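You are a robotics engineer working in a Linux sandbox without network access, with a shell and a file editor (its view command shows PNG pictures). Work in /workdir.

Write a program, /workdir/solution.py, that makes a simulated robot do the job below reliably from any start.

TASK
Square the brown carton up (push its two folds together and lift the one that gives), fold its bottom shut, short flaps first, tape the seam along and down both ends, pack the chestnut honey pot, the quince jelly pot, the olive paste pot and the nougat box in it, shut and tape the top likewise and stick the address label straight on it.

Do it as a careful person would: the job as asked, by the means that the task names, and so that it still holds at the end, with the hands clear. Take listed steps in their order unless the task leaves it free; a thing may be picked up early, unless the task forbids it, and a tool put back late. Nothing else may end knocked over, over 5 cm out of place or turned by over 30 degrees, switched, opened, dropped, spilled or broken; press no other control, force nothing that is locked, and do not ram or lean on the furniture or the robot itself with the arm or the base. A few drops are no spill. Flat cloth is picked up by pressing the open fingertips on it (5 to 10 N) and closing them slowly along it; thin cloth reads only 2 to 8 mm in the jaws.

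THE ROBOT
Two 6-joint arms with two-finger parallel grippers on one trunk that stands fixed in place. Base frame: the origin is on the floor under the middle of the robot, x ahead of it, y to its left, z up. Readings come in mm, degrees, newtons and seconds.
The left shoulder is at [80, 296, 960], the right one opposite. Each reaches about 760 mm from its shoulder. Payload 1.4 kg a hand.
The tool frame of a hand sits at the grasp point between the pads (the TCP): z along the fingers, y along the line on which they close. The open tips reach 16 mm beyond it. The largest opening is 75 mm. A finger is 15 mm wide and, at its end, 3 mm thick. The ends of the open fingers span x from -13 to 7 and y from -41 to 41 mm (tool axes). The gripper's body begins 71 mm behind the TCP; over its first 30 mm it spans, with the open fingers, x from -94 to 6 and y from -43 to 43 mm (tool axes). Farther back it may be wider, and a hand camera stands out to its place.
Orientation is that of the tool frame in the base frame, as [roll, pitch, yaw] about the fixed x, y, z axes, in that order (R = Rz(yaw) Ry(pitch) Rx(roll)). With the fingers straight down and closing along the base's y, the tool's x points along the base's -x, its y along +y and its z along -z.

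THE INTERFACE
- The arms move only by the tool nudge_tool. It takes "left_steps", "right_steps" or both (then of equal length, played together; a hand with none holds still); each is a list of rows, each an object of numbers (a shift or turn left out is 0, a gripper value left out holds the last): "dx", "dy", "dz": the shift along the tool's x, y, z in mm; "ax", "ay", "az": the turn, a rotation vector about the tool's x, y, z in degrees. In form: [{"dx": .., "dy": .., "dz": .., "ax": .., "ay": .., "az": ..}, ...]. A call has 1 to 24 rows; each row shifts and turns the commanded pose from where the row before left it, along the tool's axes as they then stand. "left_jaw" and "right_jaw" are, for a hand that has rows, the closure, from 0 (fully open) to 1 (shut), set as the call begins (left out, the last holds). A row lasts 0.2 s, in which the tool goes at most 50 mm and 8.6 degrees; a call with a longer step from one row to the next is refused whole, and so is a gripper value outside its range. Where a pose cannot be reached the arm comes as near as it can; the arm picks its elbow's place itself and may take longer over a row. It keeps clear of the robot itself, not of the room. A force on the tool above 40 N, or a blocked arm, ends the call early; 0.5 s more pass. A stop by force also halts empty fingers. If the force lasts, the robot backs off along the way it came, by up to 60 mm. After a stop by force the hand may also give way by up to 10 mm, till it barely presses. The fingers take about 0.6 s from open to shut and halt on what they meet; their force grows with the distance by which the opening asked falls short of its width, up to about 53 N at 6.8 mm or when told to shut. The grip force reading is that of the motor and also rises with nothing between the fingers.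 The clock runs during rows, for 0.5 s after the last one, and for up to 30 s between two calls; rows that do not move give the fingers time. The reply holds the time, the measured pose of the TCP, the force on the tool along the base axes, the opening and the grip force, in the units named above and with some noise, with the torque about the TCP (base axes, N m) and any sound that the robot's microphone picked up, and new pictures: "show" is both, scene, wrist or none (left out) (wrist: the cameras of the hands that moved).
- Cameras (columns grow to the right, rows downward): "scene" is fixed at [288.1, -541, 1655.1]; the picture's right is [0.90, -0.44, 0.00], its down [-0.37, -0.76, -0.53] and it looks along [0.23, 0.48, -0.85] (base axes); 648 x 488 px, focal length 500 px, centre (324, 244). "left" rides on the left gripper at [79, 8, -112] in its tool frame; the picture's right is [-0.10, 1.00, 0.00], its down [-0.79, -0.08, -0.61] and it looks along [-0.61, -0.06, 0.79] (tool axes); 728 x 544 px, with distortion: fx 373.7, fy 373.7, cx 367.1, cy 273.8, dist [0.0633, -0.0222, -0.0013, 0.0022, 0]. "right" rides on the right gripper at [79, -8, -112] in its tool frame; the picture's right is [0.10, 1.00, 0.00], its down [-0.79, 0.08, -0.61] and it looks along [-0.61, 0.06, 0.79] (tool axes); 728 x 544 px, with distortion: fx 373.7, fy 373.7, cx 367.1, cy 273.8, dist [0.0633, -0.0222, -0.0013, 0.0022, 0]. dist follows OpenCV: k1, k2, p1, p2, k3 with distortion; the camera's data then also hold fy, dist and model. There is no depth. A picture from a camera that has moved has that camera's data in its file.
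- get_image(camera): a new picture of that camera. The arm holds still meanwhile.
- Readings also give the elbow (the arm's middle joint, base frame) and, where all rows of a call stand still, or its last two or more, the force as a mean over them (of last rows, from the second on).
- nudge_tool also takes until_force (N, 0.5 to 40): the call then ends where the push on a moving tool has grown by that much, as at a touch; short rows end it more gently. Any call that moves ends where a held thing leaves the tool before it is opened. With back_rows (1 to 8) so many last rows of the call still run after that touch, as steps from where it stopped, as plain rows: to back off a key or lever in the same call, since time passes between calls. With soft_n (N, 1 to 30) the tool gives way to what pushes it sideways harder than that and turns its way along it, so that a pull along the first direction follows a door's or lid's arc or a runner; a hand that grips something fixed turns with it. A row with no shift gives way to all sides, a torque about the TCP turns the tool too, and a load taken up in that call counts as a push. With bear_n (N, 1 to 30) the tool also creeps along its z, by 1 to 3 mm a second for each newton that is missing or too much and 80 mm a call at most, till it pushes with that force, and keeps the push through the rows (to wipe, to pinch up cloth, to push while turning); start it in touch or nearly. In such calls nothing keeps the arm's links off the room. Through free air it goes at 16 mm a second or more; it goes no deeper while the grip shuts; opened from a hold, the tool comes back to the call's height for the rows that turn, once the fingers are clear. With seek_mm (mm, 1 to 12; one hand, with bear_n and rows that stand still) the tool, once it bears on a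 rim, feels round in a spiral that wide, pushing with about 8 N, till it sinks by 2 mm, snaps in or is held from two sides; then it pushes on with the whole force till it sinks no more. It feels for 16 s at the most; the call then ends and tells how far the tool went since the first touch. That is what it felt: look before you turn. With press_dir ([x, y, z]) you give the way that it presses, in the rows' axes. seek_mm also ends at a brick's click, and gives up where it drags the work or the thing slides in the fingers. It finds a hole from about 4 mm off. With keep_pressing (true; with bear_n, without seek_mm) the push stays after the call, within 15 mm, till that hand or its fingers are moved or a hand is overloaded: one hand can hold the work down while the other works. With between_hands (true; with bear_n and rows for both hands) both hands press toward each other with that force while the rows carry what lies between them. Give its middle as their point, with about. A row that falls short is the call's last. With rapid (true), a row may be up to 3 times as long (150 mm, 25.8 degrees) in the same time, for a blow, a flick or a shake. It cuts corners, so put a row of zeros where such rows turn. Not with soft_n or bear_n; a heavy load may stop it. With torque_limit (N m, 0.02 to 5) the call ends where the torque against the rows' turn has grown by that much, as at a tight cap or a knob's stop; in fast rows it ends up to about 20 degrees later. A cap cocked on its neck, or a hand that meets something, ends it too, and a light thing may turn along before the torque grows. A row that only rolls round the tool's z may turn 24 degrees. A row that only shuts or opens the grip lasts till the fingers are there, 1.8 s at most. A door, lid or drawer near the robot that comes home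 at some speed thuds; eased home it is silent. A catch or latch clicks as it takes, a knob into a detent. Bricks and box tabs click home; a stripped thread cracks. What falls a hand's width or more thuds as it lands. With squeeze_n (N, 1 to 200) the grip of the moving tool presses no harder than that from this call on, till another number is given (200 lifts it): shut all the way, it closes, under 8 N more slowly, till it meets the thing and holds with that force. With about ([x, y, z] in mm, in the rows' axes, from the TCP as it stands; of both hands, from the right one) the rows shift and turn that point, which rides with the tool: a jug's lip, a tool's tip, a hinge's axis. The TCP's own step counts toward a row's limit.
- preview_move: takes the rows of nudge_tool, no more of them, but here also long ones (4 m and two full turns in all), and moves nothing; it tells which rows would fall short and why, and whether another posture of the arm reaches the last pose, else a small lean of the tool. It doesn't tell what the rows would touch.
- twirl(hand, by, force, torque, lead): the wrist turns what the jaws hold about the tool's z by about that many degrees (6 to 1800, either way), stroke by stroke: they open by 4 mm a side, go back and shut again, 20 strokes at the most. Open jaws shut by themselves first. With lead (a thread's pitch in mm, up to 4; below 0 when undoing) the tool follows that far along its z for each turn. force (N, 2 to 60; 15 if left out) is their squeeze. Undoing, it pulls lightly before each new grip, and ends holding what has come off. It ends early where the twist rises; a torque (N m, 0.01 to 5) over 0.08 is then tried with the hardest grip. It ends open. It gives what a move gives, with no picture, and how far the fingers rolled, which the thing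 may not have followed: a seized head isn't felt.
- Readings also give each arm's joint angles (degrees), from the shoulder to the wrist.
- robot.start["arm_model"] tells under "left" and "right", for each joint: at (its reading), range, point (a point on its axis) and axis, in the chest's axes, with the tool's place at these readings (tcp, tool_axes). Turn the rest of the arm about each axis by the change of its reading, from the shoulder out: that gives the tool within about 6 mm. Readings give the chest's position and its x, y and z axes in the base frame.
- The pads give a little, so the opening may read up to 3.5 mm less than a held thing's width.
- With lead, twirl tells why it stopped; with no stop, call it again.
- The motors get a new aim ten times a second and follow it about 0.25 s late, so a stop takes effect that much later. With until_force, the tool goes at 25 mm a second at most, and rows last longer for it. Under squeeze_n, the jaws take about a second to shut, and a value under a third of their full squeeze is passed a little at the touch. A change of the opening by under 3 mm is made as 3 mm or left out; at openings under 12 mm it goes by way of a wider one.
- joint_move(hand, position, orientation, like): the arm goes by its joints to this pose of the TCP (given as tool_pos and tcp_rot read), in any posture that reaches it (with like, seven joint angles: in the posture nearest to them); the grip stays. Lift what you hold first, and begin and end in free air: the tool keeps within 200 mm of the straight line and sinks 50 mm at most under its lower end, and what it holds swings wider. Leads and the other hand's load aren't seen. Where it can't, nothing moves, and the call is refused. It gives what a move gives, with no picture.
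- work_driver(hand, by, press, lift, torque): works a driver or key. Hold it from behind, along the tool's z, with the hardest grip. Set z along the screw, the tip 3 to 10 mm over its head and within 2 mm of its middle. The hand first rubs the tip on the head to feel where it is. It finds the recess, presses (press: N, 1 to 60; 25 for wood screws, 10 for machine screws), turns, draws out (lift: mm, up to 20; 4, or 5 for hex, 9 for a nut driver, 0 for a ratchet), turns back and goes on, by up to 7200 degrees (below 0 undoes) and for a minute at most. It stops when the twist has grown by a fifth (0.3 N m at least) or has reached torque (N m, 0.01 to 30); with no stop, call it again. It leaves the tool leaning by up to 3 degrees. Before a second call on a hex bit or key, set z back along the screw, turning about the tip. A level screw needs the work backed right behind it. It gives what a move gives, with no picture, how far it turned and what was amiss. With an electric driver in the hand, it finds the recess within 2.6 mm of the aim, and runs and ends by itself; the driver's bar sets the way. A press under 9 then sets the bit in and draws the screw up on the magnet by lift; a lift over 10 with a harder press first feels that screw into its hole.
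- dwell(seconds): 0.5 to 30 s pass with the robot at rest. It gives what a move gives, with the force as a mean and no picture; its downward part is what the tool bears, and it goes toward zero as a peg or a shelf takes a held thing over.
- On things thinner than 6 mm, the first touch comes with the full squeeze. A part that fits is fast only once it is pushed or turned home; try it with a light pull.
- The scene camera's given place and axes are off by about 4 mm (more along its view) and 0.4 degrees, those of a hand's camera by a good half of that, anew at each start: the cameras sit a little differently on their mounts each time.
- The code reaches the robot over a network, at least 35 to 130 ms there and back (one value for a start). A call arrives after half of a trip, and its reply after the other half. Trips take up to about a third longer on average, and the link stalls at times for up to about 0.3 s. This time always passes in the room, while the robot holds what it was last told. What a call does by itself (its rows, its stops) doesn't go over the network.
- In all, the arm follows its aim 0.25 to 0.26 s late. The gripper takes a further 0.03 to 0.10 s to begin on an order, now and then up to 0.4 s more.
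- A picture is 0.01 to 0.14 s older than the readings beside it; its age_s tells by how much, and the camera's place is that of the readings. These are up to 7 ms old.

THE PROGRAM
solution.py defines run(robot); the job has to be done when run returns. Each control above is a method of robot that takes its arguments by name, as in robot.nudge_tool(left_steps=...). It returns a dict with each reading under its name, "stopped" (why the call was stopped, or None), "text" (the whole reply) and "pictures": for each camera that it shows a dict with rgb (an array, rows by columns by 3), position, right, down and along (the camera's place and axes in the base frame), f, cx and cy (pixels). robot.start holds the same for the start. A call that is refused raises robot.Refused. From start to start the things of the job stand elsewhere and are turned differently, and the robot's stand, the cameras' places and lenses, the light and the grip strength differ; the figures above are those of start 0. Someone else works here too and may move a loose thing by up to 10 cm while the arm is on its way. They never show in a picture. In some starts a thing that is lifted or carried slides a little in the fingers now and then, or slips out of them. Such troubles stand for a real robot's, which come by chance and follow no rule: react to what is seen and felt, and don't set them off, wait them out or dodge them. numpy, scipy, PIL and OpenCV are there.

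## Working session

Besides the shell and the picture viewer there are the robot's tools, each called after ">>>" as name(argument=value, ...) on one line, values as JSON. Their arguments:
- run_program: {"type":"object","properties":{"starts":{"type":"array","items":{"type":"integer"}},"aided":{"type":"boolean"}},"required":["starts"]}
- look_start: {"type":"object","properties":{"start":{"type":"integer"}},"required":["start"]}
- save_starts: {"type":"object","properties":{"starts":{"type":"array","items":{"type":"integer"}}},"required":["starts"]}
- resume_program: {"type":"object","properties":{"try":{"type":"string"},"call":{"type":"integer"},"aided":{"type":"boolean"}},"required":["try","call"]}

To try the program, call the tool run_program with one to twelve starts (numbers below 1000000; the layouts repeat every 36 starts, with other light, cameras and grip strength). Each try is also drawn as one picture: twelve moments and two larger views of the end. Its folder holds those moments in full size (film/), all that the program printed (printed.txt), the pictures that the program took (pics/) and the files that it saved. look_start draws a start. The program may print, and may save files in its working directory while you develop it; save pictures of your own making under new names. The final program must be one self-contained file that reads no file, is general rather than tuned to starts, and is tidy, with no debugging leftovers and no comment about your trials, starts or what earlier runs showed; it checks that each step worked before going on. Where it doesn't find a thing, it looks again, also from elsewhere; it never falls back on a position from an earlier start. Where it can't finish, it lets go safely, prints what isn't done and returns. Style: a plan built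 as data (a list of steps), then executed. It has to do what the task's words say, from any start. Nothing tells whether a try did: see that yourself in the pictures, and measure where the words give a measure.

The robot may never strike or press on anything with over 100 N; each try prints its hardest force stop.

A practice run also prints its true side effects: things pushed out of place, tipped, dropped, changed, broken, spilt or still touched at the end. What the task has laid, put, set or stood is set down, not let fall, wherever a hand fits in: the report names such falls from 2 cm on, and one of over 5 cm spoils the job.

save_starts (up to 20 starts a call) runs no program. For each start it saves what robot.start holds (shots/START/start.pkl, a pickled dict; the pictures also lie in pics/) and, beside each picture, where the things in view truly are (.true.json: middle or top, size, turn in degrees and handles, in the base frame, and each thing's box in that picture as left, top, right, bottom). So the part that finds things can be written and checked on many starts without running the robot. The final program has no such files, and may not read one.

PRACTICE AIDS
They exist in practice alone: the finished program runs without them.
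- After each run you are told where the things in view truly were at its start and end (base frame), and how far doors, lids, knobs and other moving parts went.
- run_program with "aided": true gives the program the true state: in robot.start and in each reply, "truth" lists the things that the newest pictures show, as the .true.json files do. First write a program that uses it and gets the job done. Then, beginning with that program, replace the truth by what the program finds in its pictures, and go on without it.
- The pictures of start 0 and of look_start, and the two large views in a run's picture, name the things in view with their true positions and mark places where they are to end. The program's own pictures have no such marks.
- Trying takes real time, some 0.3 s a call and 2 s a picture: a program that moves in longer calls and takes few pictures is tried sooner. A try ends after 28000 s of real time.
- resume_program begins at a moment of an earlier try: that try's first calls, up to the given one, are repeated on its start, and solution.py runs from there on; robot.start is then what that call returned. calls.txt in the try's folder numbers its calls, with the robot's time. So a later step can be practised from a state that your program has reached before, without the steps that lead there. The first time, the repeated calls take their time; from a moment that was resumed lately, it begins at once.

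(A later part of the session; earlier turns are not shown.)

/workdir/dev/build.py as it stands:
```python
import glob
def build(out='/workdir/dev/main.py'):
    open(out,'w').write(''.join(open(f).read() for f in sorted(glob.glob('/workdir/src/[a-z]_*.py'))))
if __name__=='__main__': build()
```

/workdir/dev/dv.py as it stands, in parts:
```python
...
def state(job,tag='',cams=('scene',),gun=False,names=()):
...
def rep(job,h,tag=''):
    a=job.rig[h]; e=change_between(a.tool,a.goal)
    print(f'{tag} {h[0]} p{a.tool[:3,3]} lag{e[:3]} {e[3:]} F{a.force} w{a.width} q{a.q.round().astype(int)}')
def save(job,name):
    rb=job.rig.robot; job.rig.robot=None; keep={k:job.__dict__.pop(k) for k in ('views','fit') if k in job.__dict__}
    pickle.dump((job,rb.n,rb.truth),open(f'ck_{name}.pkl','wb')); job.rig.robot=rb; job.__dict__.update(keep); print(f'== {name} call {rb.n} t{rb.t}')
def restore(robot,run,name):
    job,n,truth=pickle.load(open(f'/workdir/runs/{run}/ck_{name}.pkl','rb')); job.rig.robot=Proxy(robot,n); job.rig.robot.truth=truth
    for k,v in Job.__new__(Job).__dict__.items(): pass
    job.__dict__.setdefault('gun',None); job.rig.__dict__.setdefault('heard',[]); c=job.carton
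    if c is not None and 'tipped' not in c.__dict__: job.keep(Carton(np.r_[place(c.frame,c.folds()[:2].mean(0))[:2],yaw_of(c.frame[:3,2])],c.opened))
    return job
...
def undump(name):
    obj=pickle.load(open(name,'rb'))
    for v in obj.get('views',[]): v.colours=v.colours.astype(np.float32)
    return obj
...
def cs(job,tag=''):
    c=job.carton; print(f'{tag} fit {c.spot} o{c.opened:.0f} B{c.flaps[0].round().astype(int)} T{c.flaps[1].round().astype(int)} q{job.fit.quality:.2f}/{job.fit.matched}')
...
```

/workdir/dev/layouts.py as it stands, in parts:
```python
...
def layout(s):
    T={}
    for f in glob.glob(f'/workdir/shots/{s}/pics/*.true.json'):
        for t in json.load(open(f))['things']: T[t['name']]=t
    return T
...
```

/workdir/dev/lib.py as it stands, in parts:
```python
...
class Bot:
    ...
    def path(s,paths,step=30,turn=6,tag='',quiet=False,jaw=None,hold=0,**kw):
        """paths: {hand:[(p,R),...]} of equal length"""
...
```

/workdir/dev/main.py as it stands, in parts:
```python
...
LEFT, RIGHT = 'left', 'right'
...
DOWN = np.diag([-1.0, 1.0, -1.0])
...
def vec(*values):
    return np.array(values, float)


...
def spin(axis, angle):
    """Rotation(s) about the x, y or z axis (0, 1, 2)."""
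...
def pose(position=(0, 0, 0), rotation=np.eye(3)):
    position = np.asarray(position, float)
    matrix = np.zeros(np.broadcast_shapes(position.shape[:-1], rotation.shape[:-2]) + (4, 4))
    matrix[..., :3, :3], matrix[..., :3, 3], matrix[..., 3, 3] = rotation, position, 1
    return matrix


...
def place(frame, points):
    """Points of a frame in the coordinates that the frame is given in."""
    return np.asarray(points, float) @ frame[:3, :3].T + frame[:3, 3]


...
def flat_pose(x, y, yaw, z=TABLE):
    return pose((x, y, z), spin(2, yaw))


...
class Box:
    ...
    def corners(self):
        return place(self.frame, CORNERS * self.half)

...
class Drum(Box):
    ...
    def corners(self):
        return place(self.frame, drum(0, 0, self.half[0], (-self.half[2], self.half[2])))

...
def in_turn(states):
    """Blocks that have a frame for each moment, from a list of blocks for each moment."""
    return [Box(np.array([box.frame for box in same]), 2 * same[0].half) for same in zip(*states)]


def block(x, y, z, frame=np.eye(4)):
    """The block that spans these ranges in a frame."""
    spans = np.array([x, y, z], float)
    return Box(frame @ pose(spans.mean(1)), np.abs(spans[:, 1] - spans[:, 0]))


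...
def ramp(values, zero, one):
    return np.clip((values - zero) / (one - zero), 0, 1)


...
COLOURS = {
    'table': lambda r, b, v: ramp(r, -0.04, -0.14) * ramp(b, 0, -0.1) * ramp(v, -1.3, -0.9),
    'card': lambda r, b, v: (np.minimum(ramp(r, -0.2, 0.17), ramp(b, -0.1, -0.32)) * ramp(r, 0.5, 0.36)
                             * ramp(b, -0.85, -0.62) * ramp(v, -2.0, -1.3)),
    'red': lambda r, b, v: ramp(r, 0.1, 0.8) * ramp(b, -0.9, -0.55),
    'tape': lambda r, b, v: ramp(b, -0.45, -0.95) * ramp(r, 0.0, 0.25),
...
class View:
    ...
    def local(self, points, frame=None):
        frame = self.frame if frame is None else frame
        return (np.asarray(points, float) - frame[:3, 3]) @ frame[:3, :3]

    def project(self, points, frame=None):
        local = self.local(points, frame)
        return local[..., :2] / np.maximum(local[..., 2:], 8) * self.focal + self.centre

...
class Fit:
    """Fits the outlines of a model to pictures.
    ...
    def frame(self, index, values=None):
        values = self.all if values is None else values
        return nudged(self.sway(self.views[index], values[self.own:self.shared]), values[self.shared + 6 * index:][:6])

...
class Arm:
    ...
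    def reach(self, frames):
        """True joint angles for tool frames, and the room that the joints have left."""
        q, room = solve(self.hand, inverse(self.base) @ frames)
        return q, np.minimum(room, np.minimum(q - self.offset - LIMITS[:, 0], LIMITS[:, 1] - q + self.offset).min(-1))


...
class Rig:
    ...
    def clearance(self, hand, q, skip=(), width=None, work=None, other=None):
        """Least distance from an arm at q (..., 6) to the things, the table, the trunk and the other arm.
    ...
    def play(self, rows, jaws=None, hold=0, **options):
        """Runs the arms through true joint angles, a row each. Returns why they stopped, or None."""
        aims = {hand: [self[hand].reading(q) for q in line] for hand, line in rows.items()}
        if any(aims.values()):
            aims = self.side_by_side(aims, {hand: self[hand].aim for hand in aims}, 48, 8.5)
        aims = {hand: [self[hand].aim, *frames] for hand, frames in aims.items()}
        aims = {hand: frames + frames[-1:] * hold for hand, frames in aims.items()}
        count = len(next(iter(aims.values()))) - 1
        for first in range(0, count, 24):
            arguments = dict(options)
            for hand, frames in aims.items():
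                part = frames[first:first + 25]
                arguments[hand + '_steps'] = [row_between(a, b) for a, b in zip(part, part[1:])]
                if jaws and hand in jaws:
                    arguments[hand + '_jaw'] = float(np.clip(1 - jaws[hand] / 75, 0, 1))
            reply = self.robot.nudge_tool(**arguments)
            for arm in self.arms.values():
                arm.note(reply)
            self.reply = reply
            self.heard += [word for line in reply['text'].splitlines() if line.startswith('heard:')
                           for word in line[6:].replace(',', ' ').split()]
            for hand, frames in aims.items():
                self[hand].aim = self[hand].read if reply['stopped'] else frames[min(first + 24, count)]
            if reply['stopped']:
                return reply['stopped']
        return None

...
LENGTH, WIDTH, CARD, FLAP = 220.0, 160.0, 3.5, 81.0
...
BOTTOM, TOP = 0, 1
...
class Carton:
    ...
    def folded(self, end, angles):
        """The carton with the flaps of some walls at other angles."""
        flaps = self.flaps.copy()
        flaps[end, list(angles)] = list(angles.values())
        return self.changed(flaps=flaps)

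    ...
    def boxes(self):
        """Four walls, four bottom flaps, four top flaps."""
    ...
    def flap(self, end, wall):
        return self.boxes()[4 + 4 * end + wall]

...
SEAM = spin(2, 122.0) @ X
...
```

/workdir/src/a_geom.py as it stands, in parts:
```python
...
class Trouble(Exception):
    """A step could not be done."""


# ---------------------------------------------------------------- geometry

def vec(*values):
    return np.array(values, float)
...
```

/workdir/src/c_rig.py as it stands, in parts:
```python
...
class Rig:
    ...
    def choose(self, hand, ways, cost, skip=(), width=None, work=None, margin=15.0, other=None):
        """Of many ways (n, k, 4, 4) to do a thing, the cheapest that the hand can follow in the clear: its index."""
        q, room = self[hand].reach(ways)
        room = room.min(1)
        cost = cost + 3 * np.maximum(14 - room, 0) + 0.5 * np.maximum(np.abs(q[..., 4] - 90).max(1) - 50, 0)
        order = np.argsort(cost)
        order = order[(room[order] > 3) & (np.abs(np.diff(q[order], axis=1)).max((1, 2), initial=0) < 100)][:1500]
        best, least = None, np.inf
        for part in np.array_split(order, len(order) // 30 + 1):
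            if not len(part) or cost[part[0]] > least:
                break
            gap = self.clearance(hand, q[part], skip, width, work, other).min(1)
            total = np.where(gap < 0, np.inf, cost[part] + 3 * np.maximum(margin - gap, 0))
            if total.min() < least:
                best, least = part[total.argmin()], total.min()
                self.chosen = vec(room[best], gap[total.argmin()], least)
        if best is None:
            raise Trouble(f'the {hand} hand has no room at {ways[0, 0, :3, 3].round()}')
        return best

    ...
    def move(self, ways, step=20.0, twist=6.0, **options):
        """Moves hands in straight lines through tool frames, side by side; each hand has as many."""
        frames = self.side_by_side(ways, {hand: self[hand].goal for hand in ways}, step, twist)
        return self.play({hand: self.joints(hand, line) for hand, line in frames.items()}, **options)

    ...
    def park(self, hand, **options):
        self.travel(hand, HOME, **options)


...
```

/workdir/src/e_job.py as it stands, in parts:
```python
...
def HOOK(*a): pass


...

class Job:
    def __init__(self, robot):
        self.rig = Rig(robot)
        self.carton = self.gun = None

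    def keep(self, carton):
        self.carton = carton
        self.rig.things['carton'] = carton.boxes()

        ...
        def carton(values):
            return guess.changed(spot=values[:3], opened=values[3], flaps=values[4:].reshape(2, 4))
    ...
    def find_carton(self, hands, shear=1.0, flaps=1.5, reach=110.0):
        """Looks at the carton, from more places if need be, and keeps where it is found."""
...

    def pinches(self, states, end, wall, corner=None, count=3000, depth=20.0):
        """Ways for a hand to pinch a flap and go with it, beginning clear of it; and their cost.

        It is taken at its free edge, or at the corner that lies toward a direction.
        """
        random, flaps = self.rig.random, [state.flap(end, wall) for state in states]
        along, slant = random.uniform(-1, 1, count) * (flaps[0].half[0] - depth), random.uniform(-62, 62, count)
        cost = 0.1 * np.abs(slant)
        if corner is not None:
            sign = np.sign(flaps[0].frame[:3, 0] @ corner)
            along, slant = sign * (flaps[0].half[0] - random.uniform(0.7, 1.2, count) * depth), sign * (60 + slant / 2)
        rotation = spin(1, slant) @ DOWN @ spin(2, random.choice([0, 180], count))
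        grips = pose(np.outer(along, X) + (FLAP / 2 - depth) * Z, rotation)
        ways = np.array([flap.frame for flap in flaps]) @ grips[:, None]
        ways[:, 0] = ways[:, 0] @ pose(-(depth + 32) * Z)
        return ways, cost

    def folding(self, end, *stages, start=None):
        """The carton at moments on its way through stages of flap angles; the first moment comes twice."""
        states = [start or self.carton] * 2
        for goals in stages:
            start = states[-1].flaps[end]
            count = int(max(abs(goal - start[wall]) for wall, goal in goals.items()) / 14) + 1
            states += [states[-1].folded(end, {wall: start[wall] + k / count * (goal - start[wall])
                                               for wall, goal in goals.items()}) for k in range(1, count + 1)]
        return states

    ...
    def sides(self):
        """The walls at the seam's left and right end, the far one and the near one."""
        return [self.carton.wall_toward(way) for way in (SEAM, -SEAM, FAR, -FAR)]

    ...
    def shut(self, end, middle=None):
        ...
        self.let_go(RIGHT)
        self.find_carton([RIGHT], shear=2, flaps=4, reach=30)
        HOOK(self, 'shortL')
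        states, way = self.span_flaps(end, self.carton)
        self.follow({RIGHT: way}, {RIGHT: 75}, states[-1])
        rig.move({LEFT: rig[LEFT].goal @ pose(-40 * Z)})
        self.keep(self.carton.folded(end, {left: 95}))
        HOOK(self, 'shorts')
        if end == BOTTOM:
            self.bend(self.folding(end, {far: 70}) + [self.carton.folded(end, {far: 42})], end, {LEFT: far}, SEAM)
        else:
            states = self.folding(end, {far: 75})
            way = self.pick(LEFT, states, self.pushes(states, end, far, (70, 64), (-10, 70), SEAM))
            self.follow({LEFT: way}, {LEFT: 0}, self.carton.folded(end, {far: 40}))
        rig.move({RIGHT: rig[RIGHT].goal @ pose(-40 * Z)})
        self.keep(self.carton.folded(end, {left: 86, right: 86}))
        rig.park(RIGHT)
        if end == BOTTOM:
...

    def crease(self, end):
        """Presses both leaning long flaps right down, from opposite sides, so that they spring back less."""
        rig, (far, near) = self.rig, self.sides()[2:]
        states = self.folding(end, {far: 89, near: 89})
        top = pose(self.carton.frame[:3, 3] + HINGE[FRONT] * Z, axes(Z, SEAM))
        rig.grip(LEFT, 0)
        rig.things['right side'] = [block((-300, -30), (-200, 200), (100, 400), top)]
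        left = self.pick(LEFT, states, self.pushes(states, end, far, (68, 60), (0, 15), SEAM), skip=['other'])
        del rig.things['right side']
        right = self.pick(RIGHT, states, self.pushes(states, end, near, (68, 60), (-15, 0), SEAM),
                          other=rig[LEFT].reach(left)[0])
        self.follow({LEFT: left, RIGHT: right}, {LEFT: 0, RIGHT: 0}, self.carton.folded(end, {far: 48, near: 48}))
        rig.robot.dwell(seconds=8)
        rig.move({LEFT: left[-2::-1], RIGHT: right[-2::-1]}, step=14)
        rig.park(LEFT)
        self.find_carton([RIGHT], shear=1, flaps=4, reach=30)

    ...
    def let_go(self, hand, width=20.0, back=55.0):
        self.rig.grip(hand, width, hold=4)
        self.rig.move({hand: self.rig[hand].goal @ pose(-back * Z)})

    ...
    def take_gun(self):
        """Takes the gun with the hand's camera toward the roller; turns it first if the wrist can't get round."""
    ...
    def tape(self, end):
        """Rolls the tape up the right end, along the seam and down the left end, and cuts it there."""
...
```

>>> resume_program(try="069_start5", call=547, aided=true)

```text
start 5: the program crashed; ended at 1058 s after 72 calls; force stops 0; side effects: none; picture: runs/070_start5/film.png
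truly, at the start (base frame, mm): brown carton middle [368.0, -72.0, 722.0], turned -85.0 degrees; chestnut honey pot middle [424.0, 147.0, 753.0], turned -100.0 degrees; brown carton inside top [324.0, -76.0, 803.0], turned -85.0 degrees; quince jelly pot middle [435.0, 317.0, 753.0], turned -91.0 degrees; olive paste pot middle [496.0, 233.0, 753.0], turned 62.0 degrees; nougat box middle [328.0, 273.0, 755.0], turned -130.0 degrees; address label middle [591.0, 113.0, 795.0], turned -116.0 degrees; brown carton left bottom flap middle [279.0, -49.0, 728.0], turned to 0.0 degrees (shut 90.0, open 0.0); brown carton front bottom flap middle [277.0, -79.0, 722.0], turned to 0.0 degrees (shut 90.0, open 0.0); brown carton left wall middle [366.0, -42.0, 728.0], turned to 2.0 degrees (shut 90.0, open 0.0); brown carton left top flap middle [453.0, -35.0, 728.0], turned to 0.0 degrees (shut 90.0, open 0.0); brown carton back bottom flap middle [290.0, -239.0, 731.0], turned to 0.0 degrees (shut 90.0, open 0.0); brown carton front top flap middle [459.0, -65.0, 722.0], turned to 0.0 degrees (shut 90.0, open 0.0); brown carton back wall middle [381.0, -232.0, 731.0], turned to 178.0 degrees (shut 90.0, open 0.0); brown carton right bottom flap middle [296.0, -269.0, 725.0], turned to -0.0 degrees (shut 90.0, open 0.0); brown carton right wall middle [383.0, -262.0, 725.0], turned to 2.0 degrees (shut 90.0, open 0.0)
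truly, at the end (base frame, mm): brown carton middle [342.0, -217.0, 772.0], turned 146.0 degrees; chestnut honey pot middle [468.0, -177.0, 760.0], turned -16.0 degrees; quince jelly pot middle [397.0, -171.0, 759.0], turned 176.0 degrees; olive paste pot middle [383.0, -118.0, 759.0], turned 48.0 degrees; address label middle [601.0, 128.0, 795.0], turned -119.0 degrees; brown carton front top flap middle [343.0, -216.0, 864.0], turned to 1.0 degrees (shut 90.0, open 0.0); brown carton back top flap middle [433.0, -82.0, 864.0], turned to 1.4 degrees (shut 90.0, open 0.0); brown carton right top flap middle [323.0, -106.0, 841.0], turned to 56.8 degrees (shut 90.0, open 0.0); brown carton left top flap middle [453.0, -193.0, 842.0], turned to 55.9 degrees (shut 90.0, open 0.0); red tape gun middle [471.0, -491.0, 749.0], turned 33.0 degrees; brown carton right wall middle [295.0, -87.0, 772.0], turned to 89.9 degrees (shut 90.0, open 0.0); brown carton left wall middle [481.0, -211.0, 772.0], turned to 89.9 degrees (shut 90.0, open 0.0); brown carton front bottom flap middle [365.0, -183.0, 722.0], turned to 90.0 degrees (shut 90.0, open 0.0); brown carton back wall middle [434.0, -81.0, 772.0], turned to 90.1 degrees (shut 90.0, open 0.0); brown carton left bottom flap middle [447.0, -189.0, 725.0], turned to 89.7 degrees (shut 90.0, open 0.0); brown carton right bottom flap middle [329.0, -109.0, 725.0], turned to 89.7 degrees (shut 90.0, open 0.0)
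truly, parts that move: brown carton left bottom flap turns from 90 (shut) to 0 (open) degrees: 0 at the start, 0 to 89.7 on the way, 89.7 at the end; brown carton front bottom flap turns from 90 (shut) to 0 (open) degrees: 0 at the start, 0 to 90.2 on the way, 90 at the end; brown carton left wall turns from 90 (shut) to 0 (open) degrees: 2 at the start, 2 to 89.9 on the way, 89.9 at the end; brown carton left top flap turns from 90 (shut) to 0 (open) degrees: 0 at the start, -51.8 to 94.6 on the way, 55.9 at the end; brown carton back bottom flap turns from 90 (shut) to 0 (open) degrees: 0 at the start, 0 to 90.2 on the way, 90 at the end; brown carton front top flap turns from 90 (shut) to 0 (open) degrees: 0 at the start, 0 to 1 on the way, 1 at the end; brown carton back wall turns from 90 (shut) to 0 (open) degrees: 178 at the start, 90.1 to 178 on the way, 90.1 at the end; brown carton right bottom flap turns from 90 (shut) to 0 (open) degrees: -0 at the start, -0 to 89.9 on the way, 89.7 at the end
 fit [ 380.2  -54.7 -148.2] o90 B[88 90 90 90] T[  0 -27  -5 -27] q0.97/127
right [14.2  9.2 19.3] [291.7  54.2 873.7] [ 51.6 -17.7 -83.8] [  6.7  54.4 -83.6]
right [14.5  9.2 19.1] [ 464.5 -253.5  873.8] [  2.8  52.6 -85. ] [ 49.2 -20.2 -84.7]
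locked fit [ 423.2 -126.6 -148.5] o90 B[88 90 90 90] T[ 1 27 -5 26] q0.93/78
locked #582 | bB90 fB90 lB90 rB90 C[359, -166, 772] y122 t90 lw90 bT-5 fT1 lT28 rT24
== locked call 582 t990.8
right [50.9 16.7  2. ] [ 417.2 -197.9  906.6] [ 39.2  60.7 -69.1] [ 27.3  16.9 -94.7]
left [27.1 12.3 13.1] [376.4 -36.8 895.1] [ -5.2 -72.9 -68.2] [ 11.2 -80.9 -57.7]
shortL fit [ 424.4 -120.  -148.2] o92 B[87 90 90 90] T[  1  27  -6 100] q0.86/89
shortL #594 | bw90 bB90 fB90 lB90 rB90 C[359, -166, 772] y122 t90 rw90 bT-5 fT1 lT23 rT96
== shortL call 594 t1009.6
right [33.7 11.5 14. ] [ 414.6 -191.9  908.8] [ 17.7  36.7 -91.3] [ 19.7  11.1 -97.4]
shorts fit [ 424.4 -120.  -148.2] o92 B[87 90 90 90] T[ 1 96 -6 95] q0.86/89
shorts #601 | fB90 lB90 rB90 C[359, -166, 772] y122 t90 lw90 bT-5 fT1 lT94 rT95
== shorts call 601 t1021.1
left [30.6 13.8 10.8] [478.6  -1.6 900.6] [  3.6 -71.9 -69.4] [ -9.3 -86.4 -49.5]
Traceback (most recent call last):
  File "solution.py", line 8, in run
    job.shut(TOP,(420,-120)); job.crease(TOP); hook(job,'creased')
    ~~~~~~~~^^^^^^^^^^^^^^^^
  File "/workdir/dev/main.py", line 1385, in shut
    self.find_carton([LEFT], shear=2, flaps=4)
    ~~~~~~~~~~~~~~~~^^^^^^^^^^^^^^^^^^^^^^^^^^
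  File "/workdir/dev/main.py", line 1234, in find_carton
    raise Trouble('the carton is not to be seen as it should be')
main.Trouble: the carton is not to be seen as it should be
```

View /workdir/runs/070_start5/film.png

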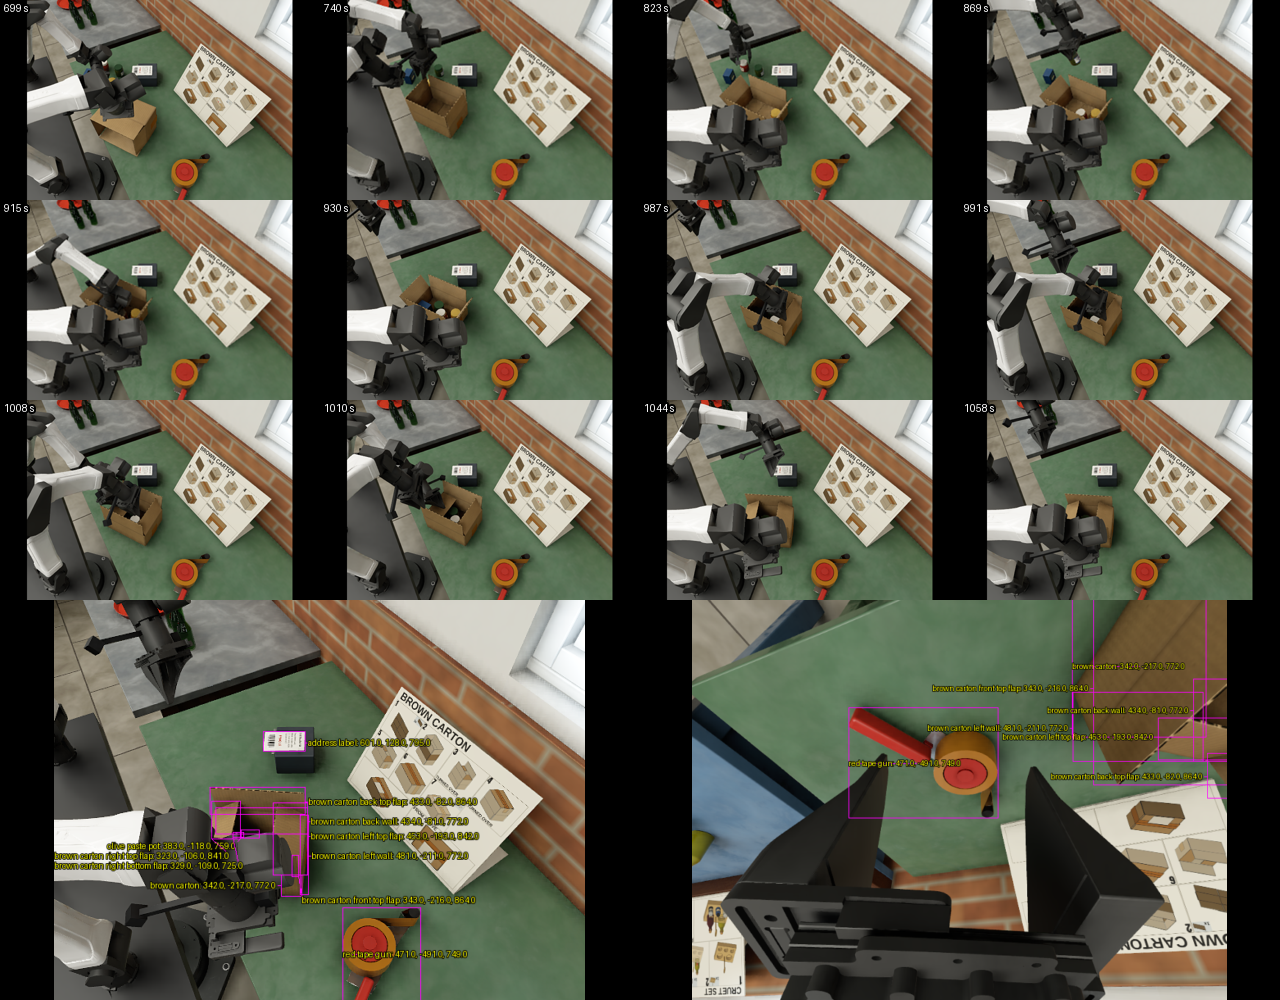

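```bash
cd /workdir; cat > dev/t18.py <<'E'
from dv import *
class R: start={}; Refused=KeyError
job=restore(R,'070_start5','shorts'); rig=job.rig; left,right,far,near=job.sides(); VERBOSE[0]=False
c0=job.carton; rep(job,RIGHT)
def offers(states,wall,count=6000,depth=20.):
    r=rig.random; flaps=[s.flap(TOP,wall) for s in states]; sign=np.sign(flaps[0].frame[:3,0]@SEAM)
    along=sign*(flaps[0].half[0]-r.uniform(.7,4,count)*depth); slant=sign*r.uniform(0,110,count); flip=r.choice([0,180],count)
    out=FLAP/2-r.uniform(14,30,count)
    grips=pose(np.outer(along,X)+np.outer(out,Z),spin(1,slant)@DOWN@spin(2,flip)); ways=np.array([f.frame for f in flaps])@grips[:,None]; ways[:,0]=ways[:,0]@pose(-(depth+32)*Z)
    return ways,np.c_[along*sign,out,slant*sign,flip]
for ang in (55,62,70):
  for wall,skip in ((far,[]),(near,['other'])):
    c=c0 if wall==far else c0.folded(TOP,{far:36,left:86,right:86}); job.keep(c)
    states=job.folding(TOP,{wall:ang}); W,P=offers(states,wall)
    q,room=rig[LEFT].reach(W); ok=np.where(room.min(1)>5)[0][:2500]; work=in_turn([s.boxes() for s in states])
    g=np.concatenate([rig.clearance(LEFT,q[p],['carton']+skip,16,work).min(1) for p in np.array_split(ok,60)])
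    print(ang,'far' if wall==far else 'near',(g>3).sum(),[(P[ok[k]].round().tolist(),round(g[k]),round(room[ok[k]].min())) for k in np.argsort(-g)[:3]])
E
cd dev; python t18.py
```

```text
 r p[ 391.9 -143.9  829.5] lag[ 0.8  7.9 -1.1] [ 1.9  0.1 -0.4] F[-2.5 -4.8  2.9] w74.9 q[ 27  25 109  34  90  -3]
55 far 124 [([91.0, 13.0, 74.0, 180.0], 9, 7), ([92.0, 15.0, 71.0, 180.0], 9, 10), ([92.0, 22.0, 69.0, 180.0], 9, 13)]
55 near 90 [([91.0, 19.0, 75.0, 0.0], 9, 12), ([91.0, 15.0, 73.0, 0.0], 9, 13), ([91.0, 26.0, 67.0, 0.0], 9, 27)]
62 far 13 [([92.0, 11.0, 65.0, 180.0], 7, 11), ([90.0, 16.0, 69.0, 180.0], 5, 7), ([91.0, 14.0, 66.0, 180.0], 5, 10)]
62 near 70 [([90.0, 26.0, 76.0, 0.0], 9, 7), ([92.0, 14.0, 73.0, 0.0], 9, 9), ([93.0, 14.0, 74.0, 0.0], 9, 7)]
70 far 0 [([92.0, 11.0, 60.0, 180.0], -4, 9), ([82.0, 17.0, 65.0, 180.0], -5, 6), ([85.0, 14.0, 63.0, 180.0], -5, 7)]
70 near 36 [([91.0, 24.0, 71.0, 0.0], 9, 8), ([93.0, 20.0, 69.0, 0.0], 9, 10), ([93.0, 16.0, 70.0, 0.0], 9, 7)]
```

```bash
cd /workdir; python - <<'E'
p='src/a_geom.py'; s=open(p).read()
s=s.replace('''    """A step could not be done."""
''','''    """A step could not be done."""


class NoRoom(Trouble):
    """No way was found to do a thing; nothing has moved yet."""
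''')
open(p,'w').write(s)
p='src/c_rig.py'; s=open(p).read()
s=s.replace("raise Trouble(f'the {hand} hand has no room at","raise NoRoom(f'the {hand} hand has no room at")
open(p,'w').write(s)
p='src/e_job.py'; s=open(p).read()
old=s[s.index("        if end == BOTTOM:\n            self.bend"):s.index("    def crease(")]
new='''        self.lean_long_flap(end, far)
        rig.move({RIGHT: rig[RIGHT].goal @ pose(-40 * Z)})
        self.keep(self.carton.folded(end, {left: 86, right: 86}))
        rig.park(RIGHT)
        self.let_go(LEFT)
        self.find_carton([LEFT], shear=2, flaps=4)
        HOOK(self, 'far')
        self.lean_long_flap(end, near)
        self.let_go(LEFT)
        self.find_carton([LEFT], shear=2, flaps=4)
        HOOK(self, 'long')

    def lean_long_flap(self, end, wall):
        """The left hand takes a long flap by its corner, bends it as far as there is room and keeps hold."""
        def bend(angle):
            states = self.folding(end, {wall: angle}) + [self.carton.folded(end, {wall: 0.6 * angle})]
            self.bend(states, end, {LEFT: wall}, SEAM)
        first_possible(bend, (70, 63, 57, 52))

'''
s=s.replace(old,new)
s=s.replace('''class Job:''','''def first_possible(action, choices):
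    for choice in choices[:-1]:
        try:
            return action(choice)
        except NoRoom:
            pass
    return action(choices[-1])


class Job:''')
old=s[s.index("    def pinches("):s.index("    def folding(")]
new='''    def pinches(self, states, end, wall, corner=None, count=4000):
        """Ways for a hand to pinch a flap and go with it, beginning clear of it; and their cost.

        It is taken at its free edge, or at the corner that lies toward a direction.
        """
        random, flaps = self.rig.random, [state.flap(end, wall) for state in states]
        along, slant = random.uniform(-1, 1, count) * (flaps[0].half[0] - 20), random.uniform(-62, 62, count)
        depth, cost = np.full(count, 20.0), 0.1 * np.abs(slant)
        if corner is not None:
            sign, depth = np.sign(flaps[0].frame[:3, 0] @ corner), random.uniform(16, 30, count)
            along, slant = sign * (flaps[0].half[0] - random.uniform(14, 24, count)), sign * (65 + slant / 3)
        rotation = spin(1, slant) @ DOWN @ spin(2, random.choice([0, 180], count))
        grips = pose(np.outer(along, X) + np.outer(FLAP / 2 - depth, Z), rotation)
        ways = np.array([flap.frame for flap in flaps]) @ grips[:, None]
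        ways[:, 0] = ways[:, 0] @ pose(-52 * Z)
        return ways, cost

'''
s=s.replace(old,new)
open(p,'w').write(s)
E
python dev/build.py
cat > solution.py <<'E'
import sys; sys.path.insert(0,'/workdir/dev')
from dv import *
def hook(job,k,off=None):
    if isinstance(k,str): cs(job,k) if hasattr(job,'fit') else 0; state(job,k); save(job,k)
def run(robot):
    job=restore(robot,'070_start5','shorts'); rig=job.rig; main.HOOK=hook; VERBOSE[0]=False
    self=job; end=TOP; left,right,far,near=job.sides()
    self.lean_long_flap(end, far); rep(job,LEFT); state(job)
    rig.move({RIGHT: rig[RIGHT].goal @ pose(-40 * Z)})
    self.keep(self.carton.folded(end, {left: 86, right: 86}))
    rig.park(RIGHT)
    self.let_go(LEFT)
    self.find_carton([LEFT], shear=2, flaps=4)
    hook(self, 'far')
    self.lean_long_flap(end, near)
    self.let_go(LEFT)
    self.find_carton([LEFT], shear=2, flaps=4)
    hook(self, 'long')
    job.crease(TOP); hook(job,'creased')
    job.take_gun(); job.tape(TOP); state(job,'taped'); save(job,'taped')
E
python dev/dry.py | cut -c1-200 | grep -v fit
```

```text
left [ 4.9  1.  69.7] [454.3  -3.6 873.5] [ 43.6 -78.6 -43.8] [ 72.4 -60.7 -32.7]
== far call 616 t0
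left [13.8  9.1 18.9] [307.3 -84.6 887.3] [ 48.  -78.4 -39.3] [ 26.1 -92.  -29.2]
== long call 628 t0
left [26.5 21.1  2.9] [463.8 -86.5 892. ] [ -5.1 -67.7 -73.4] [ 36.9 -21.5 -90.4]
right [28.8 15.7  0.8] [ 391.  -164.   893.8] [  5.5  59.2 -80.4] [ 58.2  48.9 -65. ]
== creased call 639 t0
left [56.8 24.6  0.2] [379.9 -41.3 881.9] [ 28.4 -50.1 -81.8] [ 28.4 -50.1 -81.8]
== held call 652 t0
0 0
== taped call 708 t0
DRY OK 4.0
```

```bash
cd /workdir; python - <<'E'
p='src/c_rig.py'; s=open(p).read()
s=s.replace("total = np.where(gap < 0, np.inf,","total = np.where(gap < 4, np.inf,").replace("(room[order] > 3)","(room[order] > 5)")
open(p,'w').write(s)
E
python dev/build.py;python dev/dry.py | cut -c1-200 | grep -v fit
```

```text
left [11.   4.6 40.2] [453.7  -2.4 874.4] [ 44.1 -79.1 -42.5] [ 69.9 -63.  -33.7]
== far call 616 t0
left [14.6  8.9 18.8] [306.9 -83.9 886.3] [ 47.8 -78.  -40.4] [ 25.3 -92.  -30. ]
== long call 628 t0
left [26.3 18.4  2.8] [465.5 -81.3 895.2] [ -7.7 -61.2 -78.7] [ -5.5 -54.2 -83.9]
right [25.8 19.4  0.2] [ 386.4 -156.4  894.1] [ 18.4  46.4 -86.6] [ 64.4  36.3 -67.3]
== creased call 639 t0
left [56.6 24.6  0. ] [379.9 -41.3 881.9] [ 28.3 -49.9 -81.9] [ 28.3 -49.9 -81.9]
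== held call 652 t0
0 0
== taped call 708 t0
DRY OK 5.4
```

>>> resume_program(try="070_start5", call=601, aided=true)

```text
start 5: the program ran to its end; ended at 1260 s after 123 calls; force stops 0; side effects: pk gun is still touched; picture: runs/071_start5/film.png
truly, at the start (base frame, mm): brown carton middle [368.0, -72.0, 722.0], turned -85.0 degrees; chestnut honey pot middle [424.0, 147.0, 753.0], turned -100.0 degrees; brown carton inside top [324.0, -76.0, 803.0], turned -85.0 degrees; quince jelly pot middle [435.0, 317.0, 753.0], turned -91.0 degrees; olive paste pot middle [496.0, 233.0, 753.0], turned 62.0 degrees; nougat box middle [328.0, 273.0, 755.0], turned -130.0 degrees; address label middle [591.0, 113.0, 795.0], turned -116.0 degrees; brown carton left bottom flap middle [279.0, -49.0, 728.0], turned to 0.0 degrees (shut 90.0, open 0.0); brown carton front bottom flap middle [277.0, -79.0, 722.0], turned to 0.0 degrees (shut 90.0, open 0.0); brown carton left wall middle [366.0, -42.0, 728.0], turned to 2.0 degrees (shut 90.0, open 0.0); brown carton left top flap middle [453.0, -35.0, 728.0], turned to 0.0 degrees (shut 90.0, open 0.0); brown carton back bottom flap middle [290.0, -239.0, 731.0], turned to 0.0 degrees (shut 90.0, open 0.0); brown carton front top flap middle [459.0, -65.0, 722.0], turned to 0.0 degrees (shut 90.0, open 0.0); brown carton back wall middle [381.0, -232.0, 731.0], turned to 178.0 degrees (shut 90.0, open 0.0); brown carton right bottom flap middle [296.0, -269.0, 725.0], turned to -0.0 degrees (shut 90.0, open 0.0); brown carton right wall middle [383.0, -262.0, 725.0], turned to 2.0 degrees (shut 90.0, open 0.0)
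truly, at the end (base frame, mm): brown carton middle [361.0, -162.0, 772.0], turned 120.0 degrees; chestnut honey pot middle [491.0, -180.0, 760.0], turned -42.0 degrees; quince jelly pot middle [430.0, -144.0, 759.0], turned 150.0 degrees; olive paste pot middle [441.0, -91.0, 759.0], turned 22.0 degrees; address label middle [601.0, 128.0, 795.0], turned -119.0 degrees; red tape gun middle [328.0, 47.0, 999.0], turned -61.0 degrees; brown carton right top flap middle [396.0, -59.0, 819.0], turned to 90.0 degrees (shut 90.0, open 0.0); brown carton right wall middle [376.0, -24.0, 772.0], turned to 89.8 degrees (shut 90.0, open 0.0); brown carton front top flap middle [397.0, -141.0, 823.0], turned to 90.2 degrees (shut 90.0, open 0.0); brown carton back top flap middle [468.0, -100.0, 823.0], turned to 90.3 degrees (shut 90.0, open 0.0); brown carton back wall middle [503.0, -79.0, 772.0], turned to 90.2 degrees (shut 90.0, open 0.0); brown carton left top flap middle [468.0, -182.0, 819.0], turned to 90.0 degrees (shut 90.0, open 0.0); brown carton back bottom flap middle [468.0, -100.0, 722.0], turned to 90.0 degrees (shut 90.0, open 0.0); label feeder middle [623.0, 116.0, 757.0], turned -119.0 degrees; brown carton left bottom flap middle [468.0, -182.0, 725.0], turned to 89.7 degrees (shut 90.0, open 0.0); brown carton left wall middle [488.0, -217.0, 772.0], turned to 89.8 degrees (shut 90.0, open 0.0)
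truly, parts that move: brown carton left bottom flap turns from 90 (shut) to 0 (open) degrees: 0 at the start, 0 to 89.7 on the way, 89.7 at the end; brown carton front bottom flap turns from 90 (shut) to 0 (open) degrees: 0 at the start, 0 to 90 on the way, 90 at the end; brown carton left wall turns from 90 (shut) to 0 (open) degrees: 2 at the start, 2 to 89.9 on the way, 89.8 at the end; brown carton left top flap turns from 90 (shut) to 0 (open) degrees: 0 at the start, -27.1 to 94.5 on the way, 90 at the end; brown carton back bottom flap turns from 90 (shut) to 0 (open) degrees: 0 at the start, 0 to 90 on the way, 90 at the end; brown carton front top flap turns from 90 (shut) to 0 (open) degrees: 0 at the start, 0 to 90.3 on the way, 90.2 at the end; brown carton back wall turns from 90 (shut) to 0 (open) degrees: 178 at the start, 90.1 to 178 on the way, 90.2 at the end; brown carton right bottom flap turns from 90 (shut) to 0 (open) degrees: -0 at the start, -0 to 89.7 on the way, 89.7 at the end
left [11.   4.6 40.2] [453.7  -2.4 874.4] [ 44.1 -79.1 -42.5] [ 69.9 -63.  -33.7]
 l p[422.2 -22.  865.8] lag[-0.   0.1 -2. ] [-0.1  1.1  0.5] F[ 0.8 -2.2  0.2] w2.9 q[ 45  28 136 -55  93 -40]
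 #612 | fB90 lB90 rB90 C[360, -163, 772] y121 t90 lw90 bT38 fT1 lT94 rT95
far fit [ 424.8 -124.  -149.1] o90 B[87 90 90 90] T[ 1 86 32 86] q0.93/123
far #620 | bB90 fB90 rB90 C[360, -163, 772] y121 t90 lw90 bT32 fT1 lT85 rT85
== far call 620 t1056.6
left [13.2  4.5 34.6] [308.  -86.3 886.9] [ 47.1 -79.8 -37.6] [ 26.  -92.4 -27.9]
long fit [ 425.6 -125.6 -150.1] o90 B[87 90 90 90] T[36 86 30 86] q0.95/138
long #637 | bB90 lB90 rB90 C[361, -162, 772] y120 t90 lw90 bT31 fT36 lT86 rT86
== long call 637 t1089.5
left [32.9 20.3  3. ] [468.6 -72.7 898.1] [ 13.8 -74.4 -65.4] [ -6.1 -46.9 -88.1]
right [45.6 15.   0.2] [ 379.  -162.5  898.2] [ 24.1  40.4 -88.2] [ 37.8  20.6 -90.3]
creased fit [ 426.4 -120.9 -149.8] o90 B[86 90 90 90] T[48 86 48 86] q0.94/116
creased #652 | bB90 lB90 C[361, -162, 772] y120 t90 lw90 bT48 fT49 lT87 rT87
== creased call 652 t1121.3
left [56.9 24.6  0. ] [378.9 -39.9 881.9] [ 29.1 -49.5 -81.9] [ 29.1 -49.5 -81.9]
held fit [ 426.4 -120.9 -149.8] o90 B[86 90 90 90] T[90 90 90 90] q0.94/116
held #668 | bB90 lB90 C[361, -162, 772] y120 t90 lw90 bT90 fT90 lT90 rT90
== held call 668 t1150.9
  #677 heard: snap, rip
  #714 heard: snap, rip
  #717 heard: snap
20 3
taped #724 | bB90 lB90 C[361, -162, 772] y120 t90 lw90 bT90 fT90 lT90 rT90
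== taped call 724 t1259.6
```

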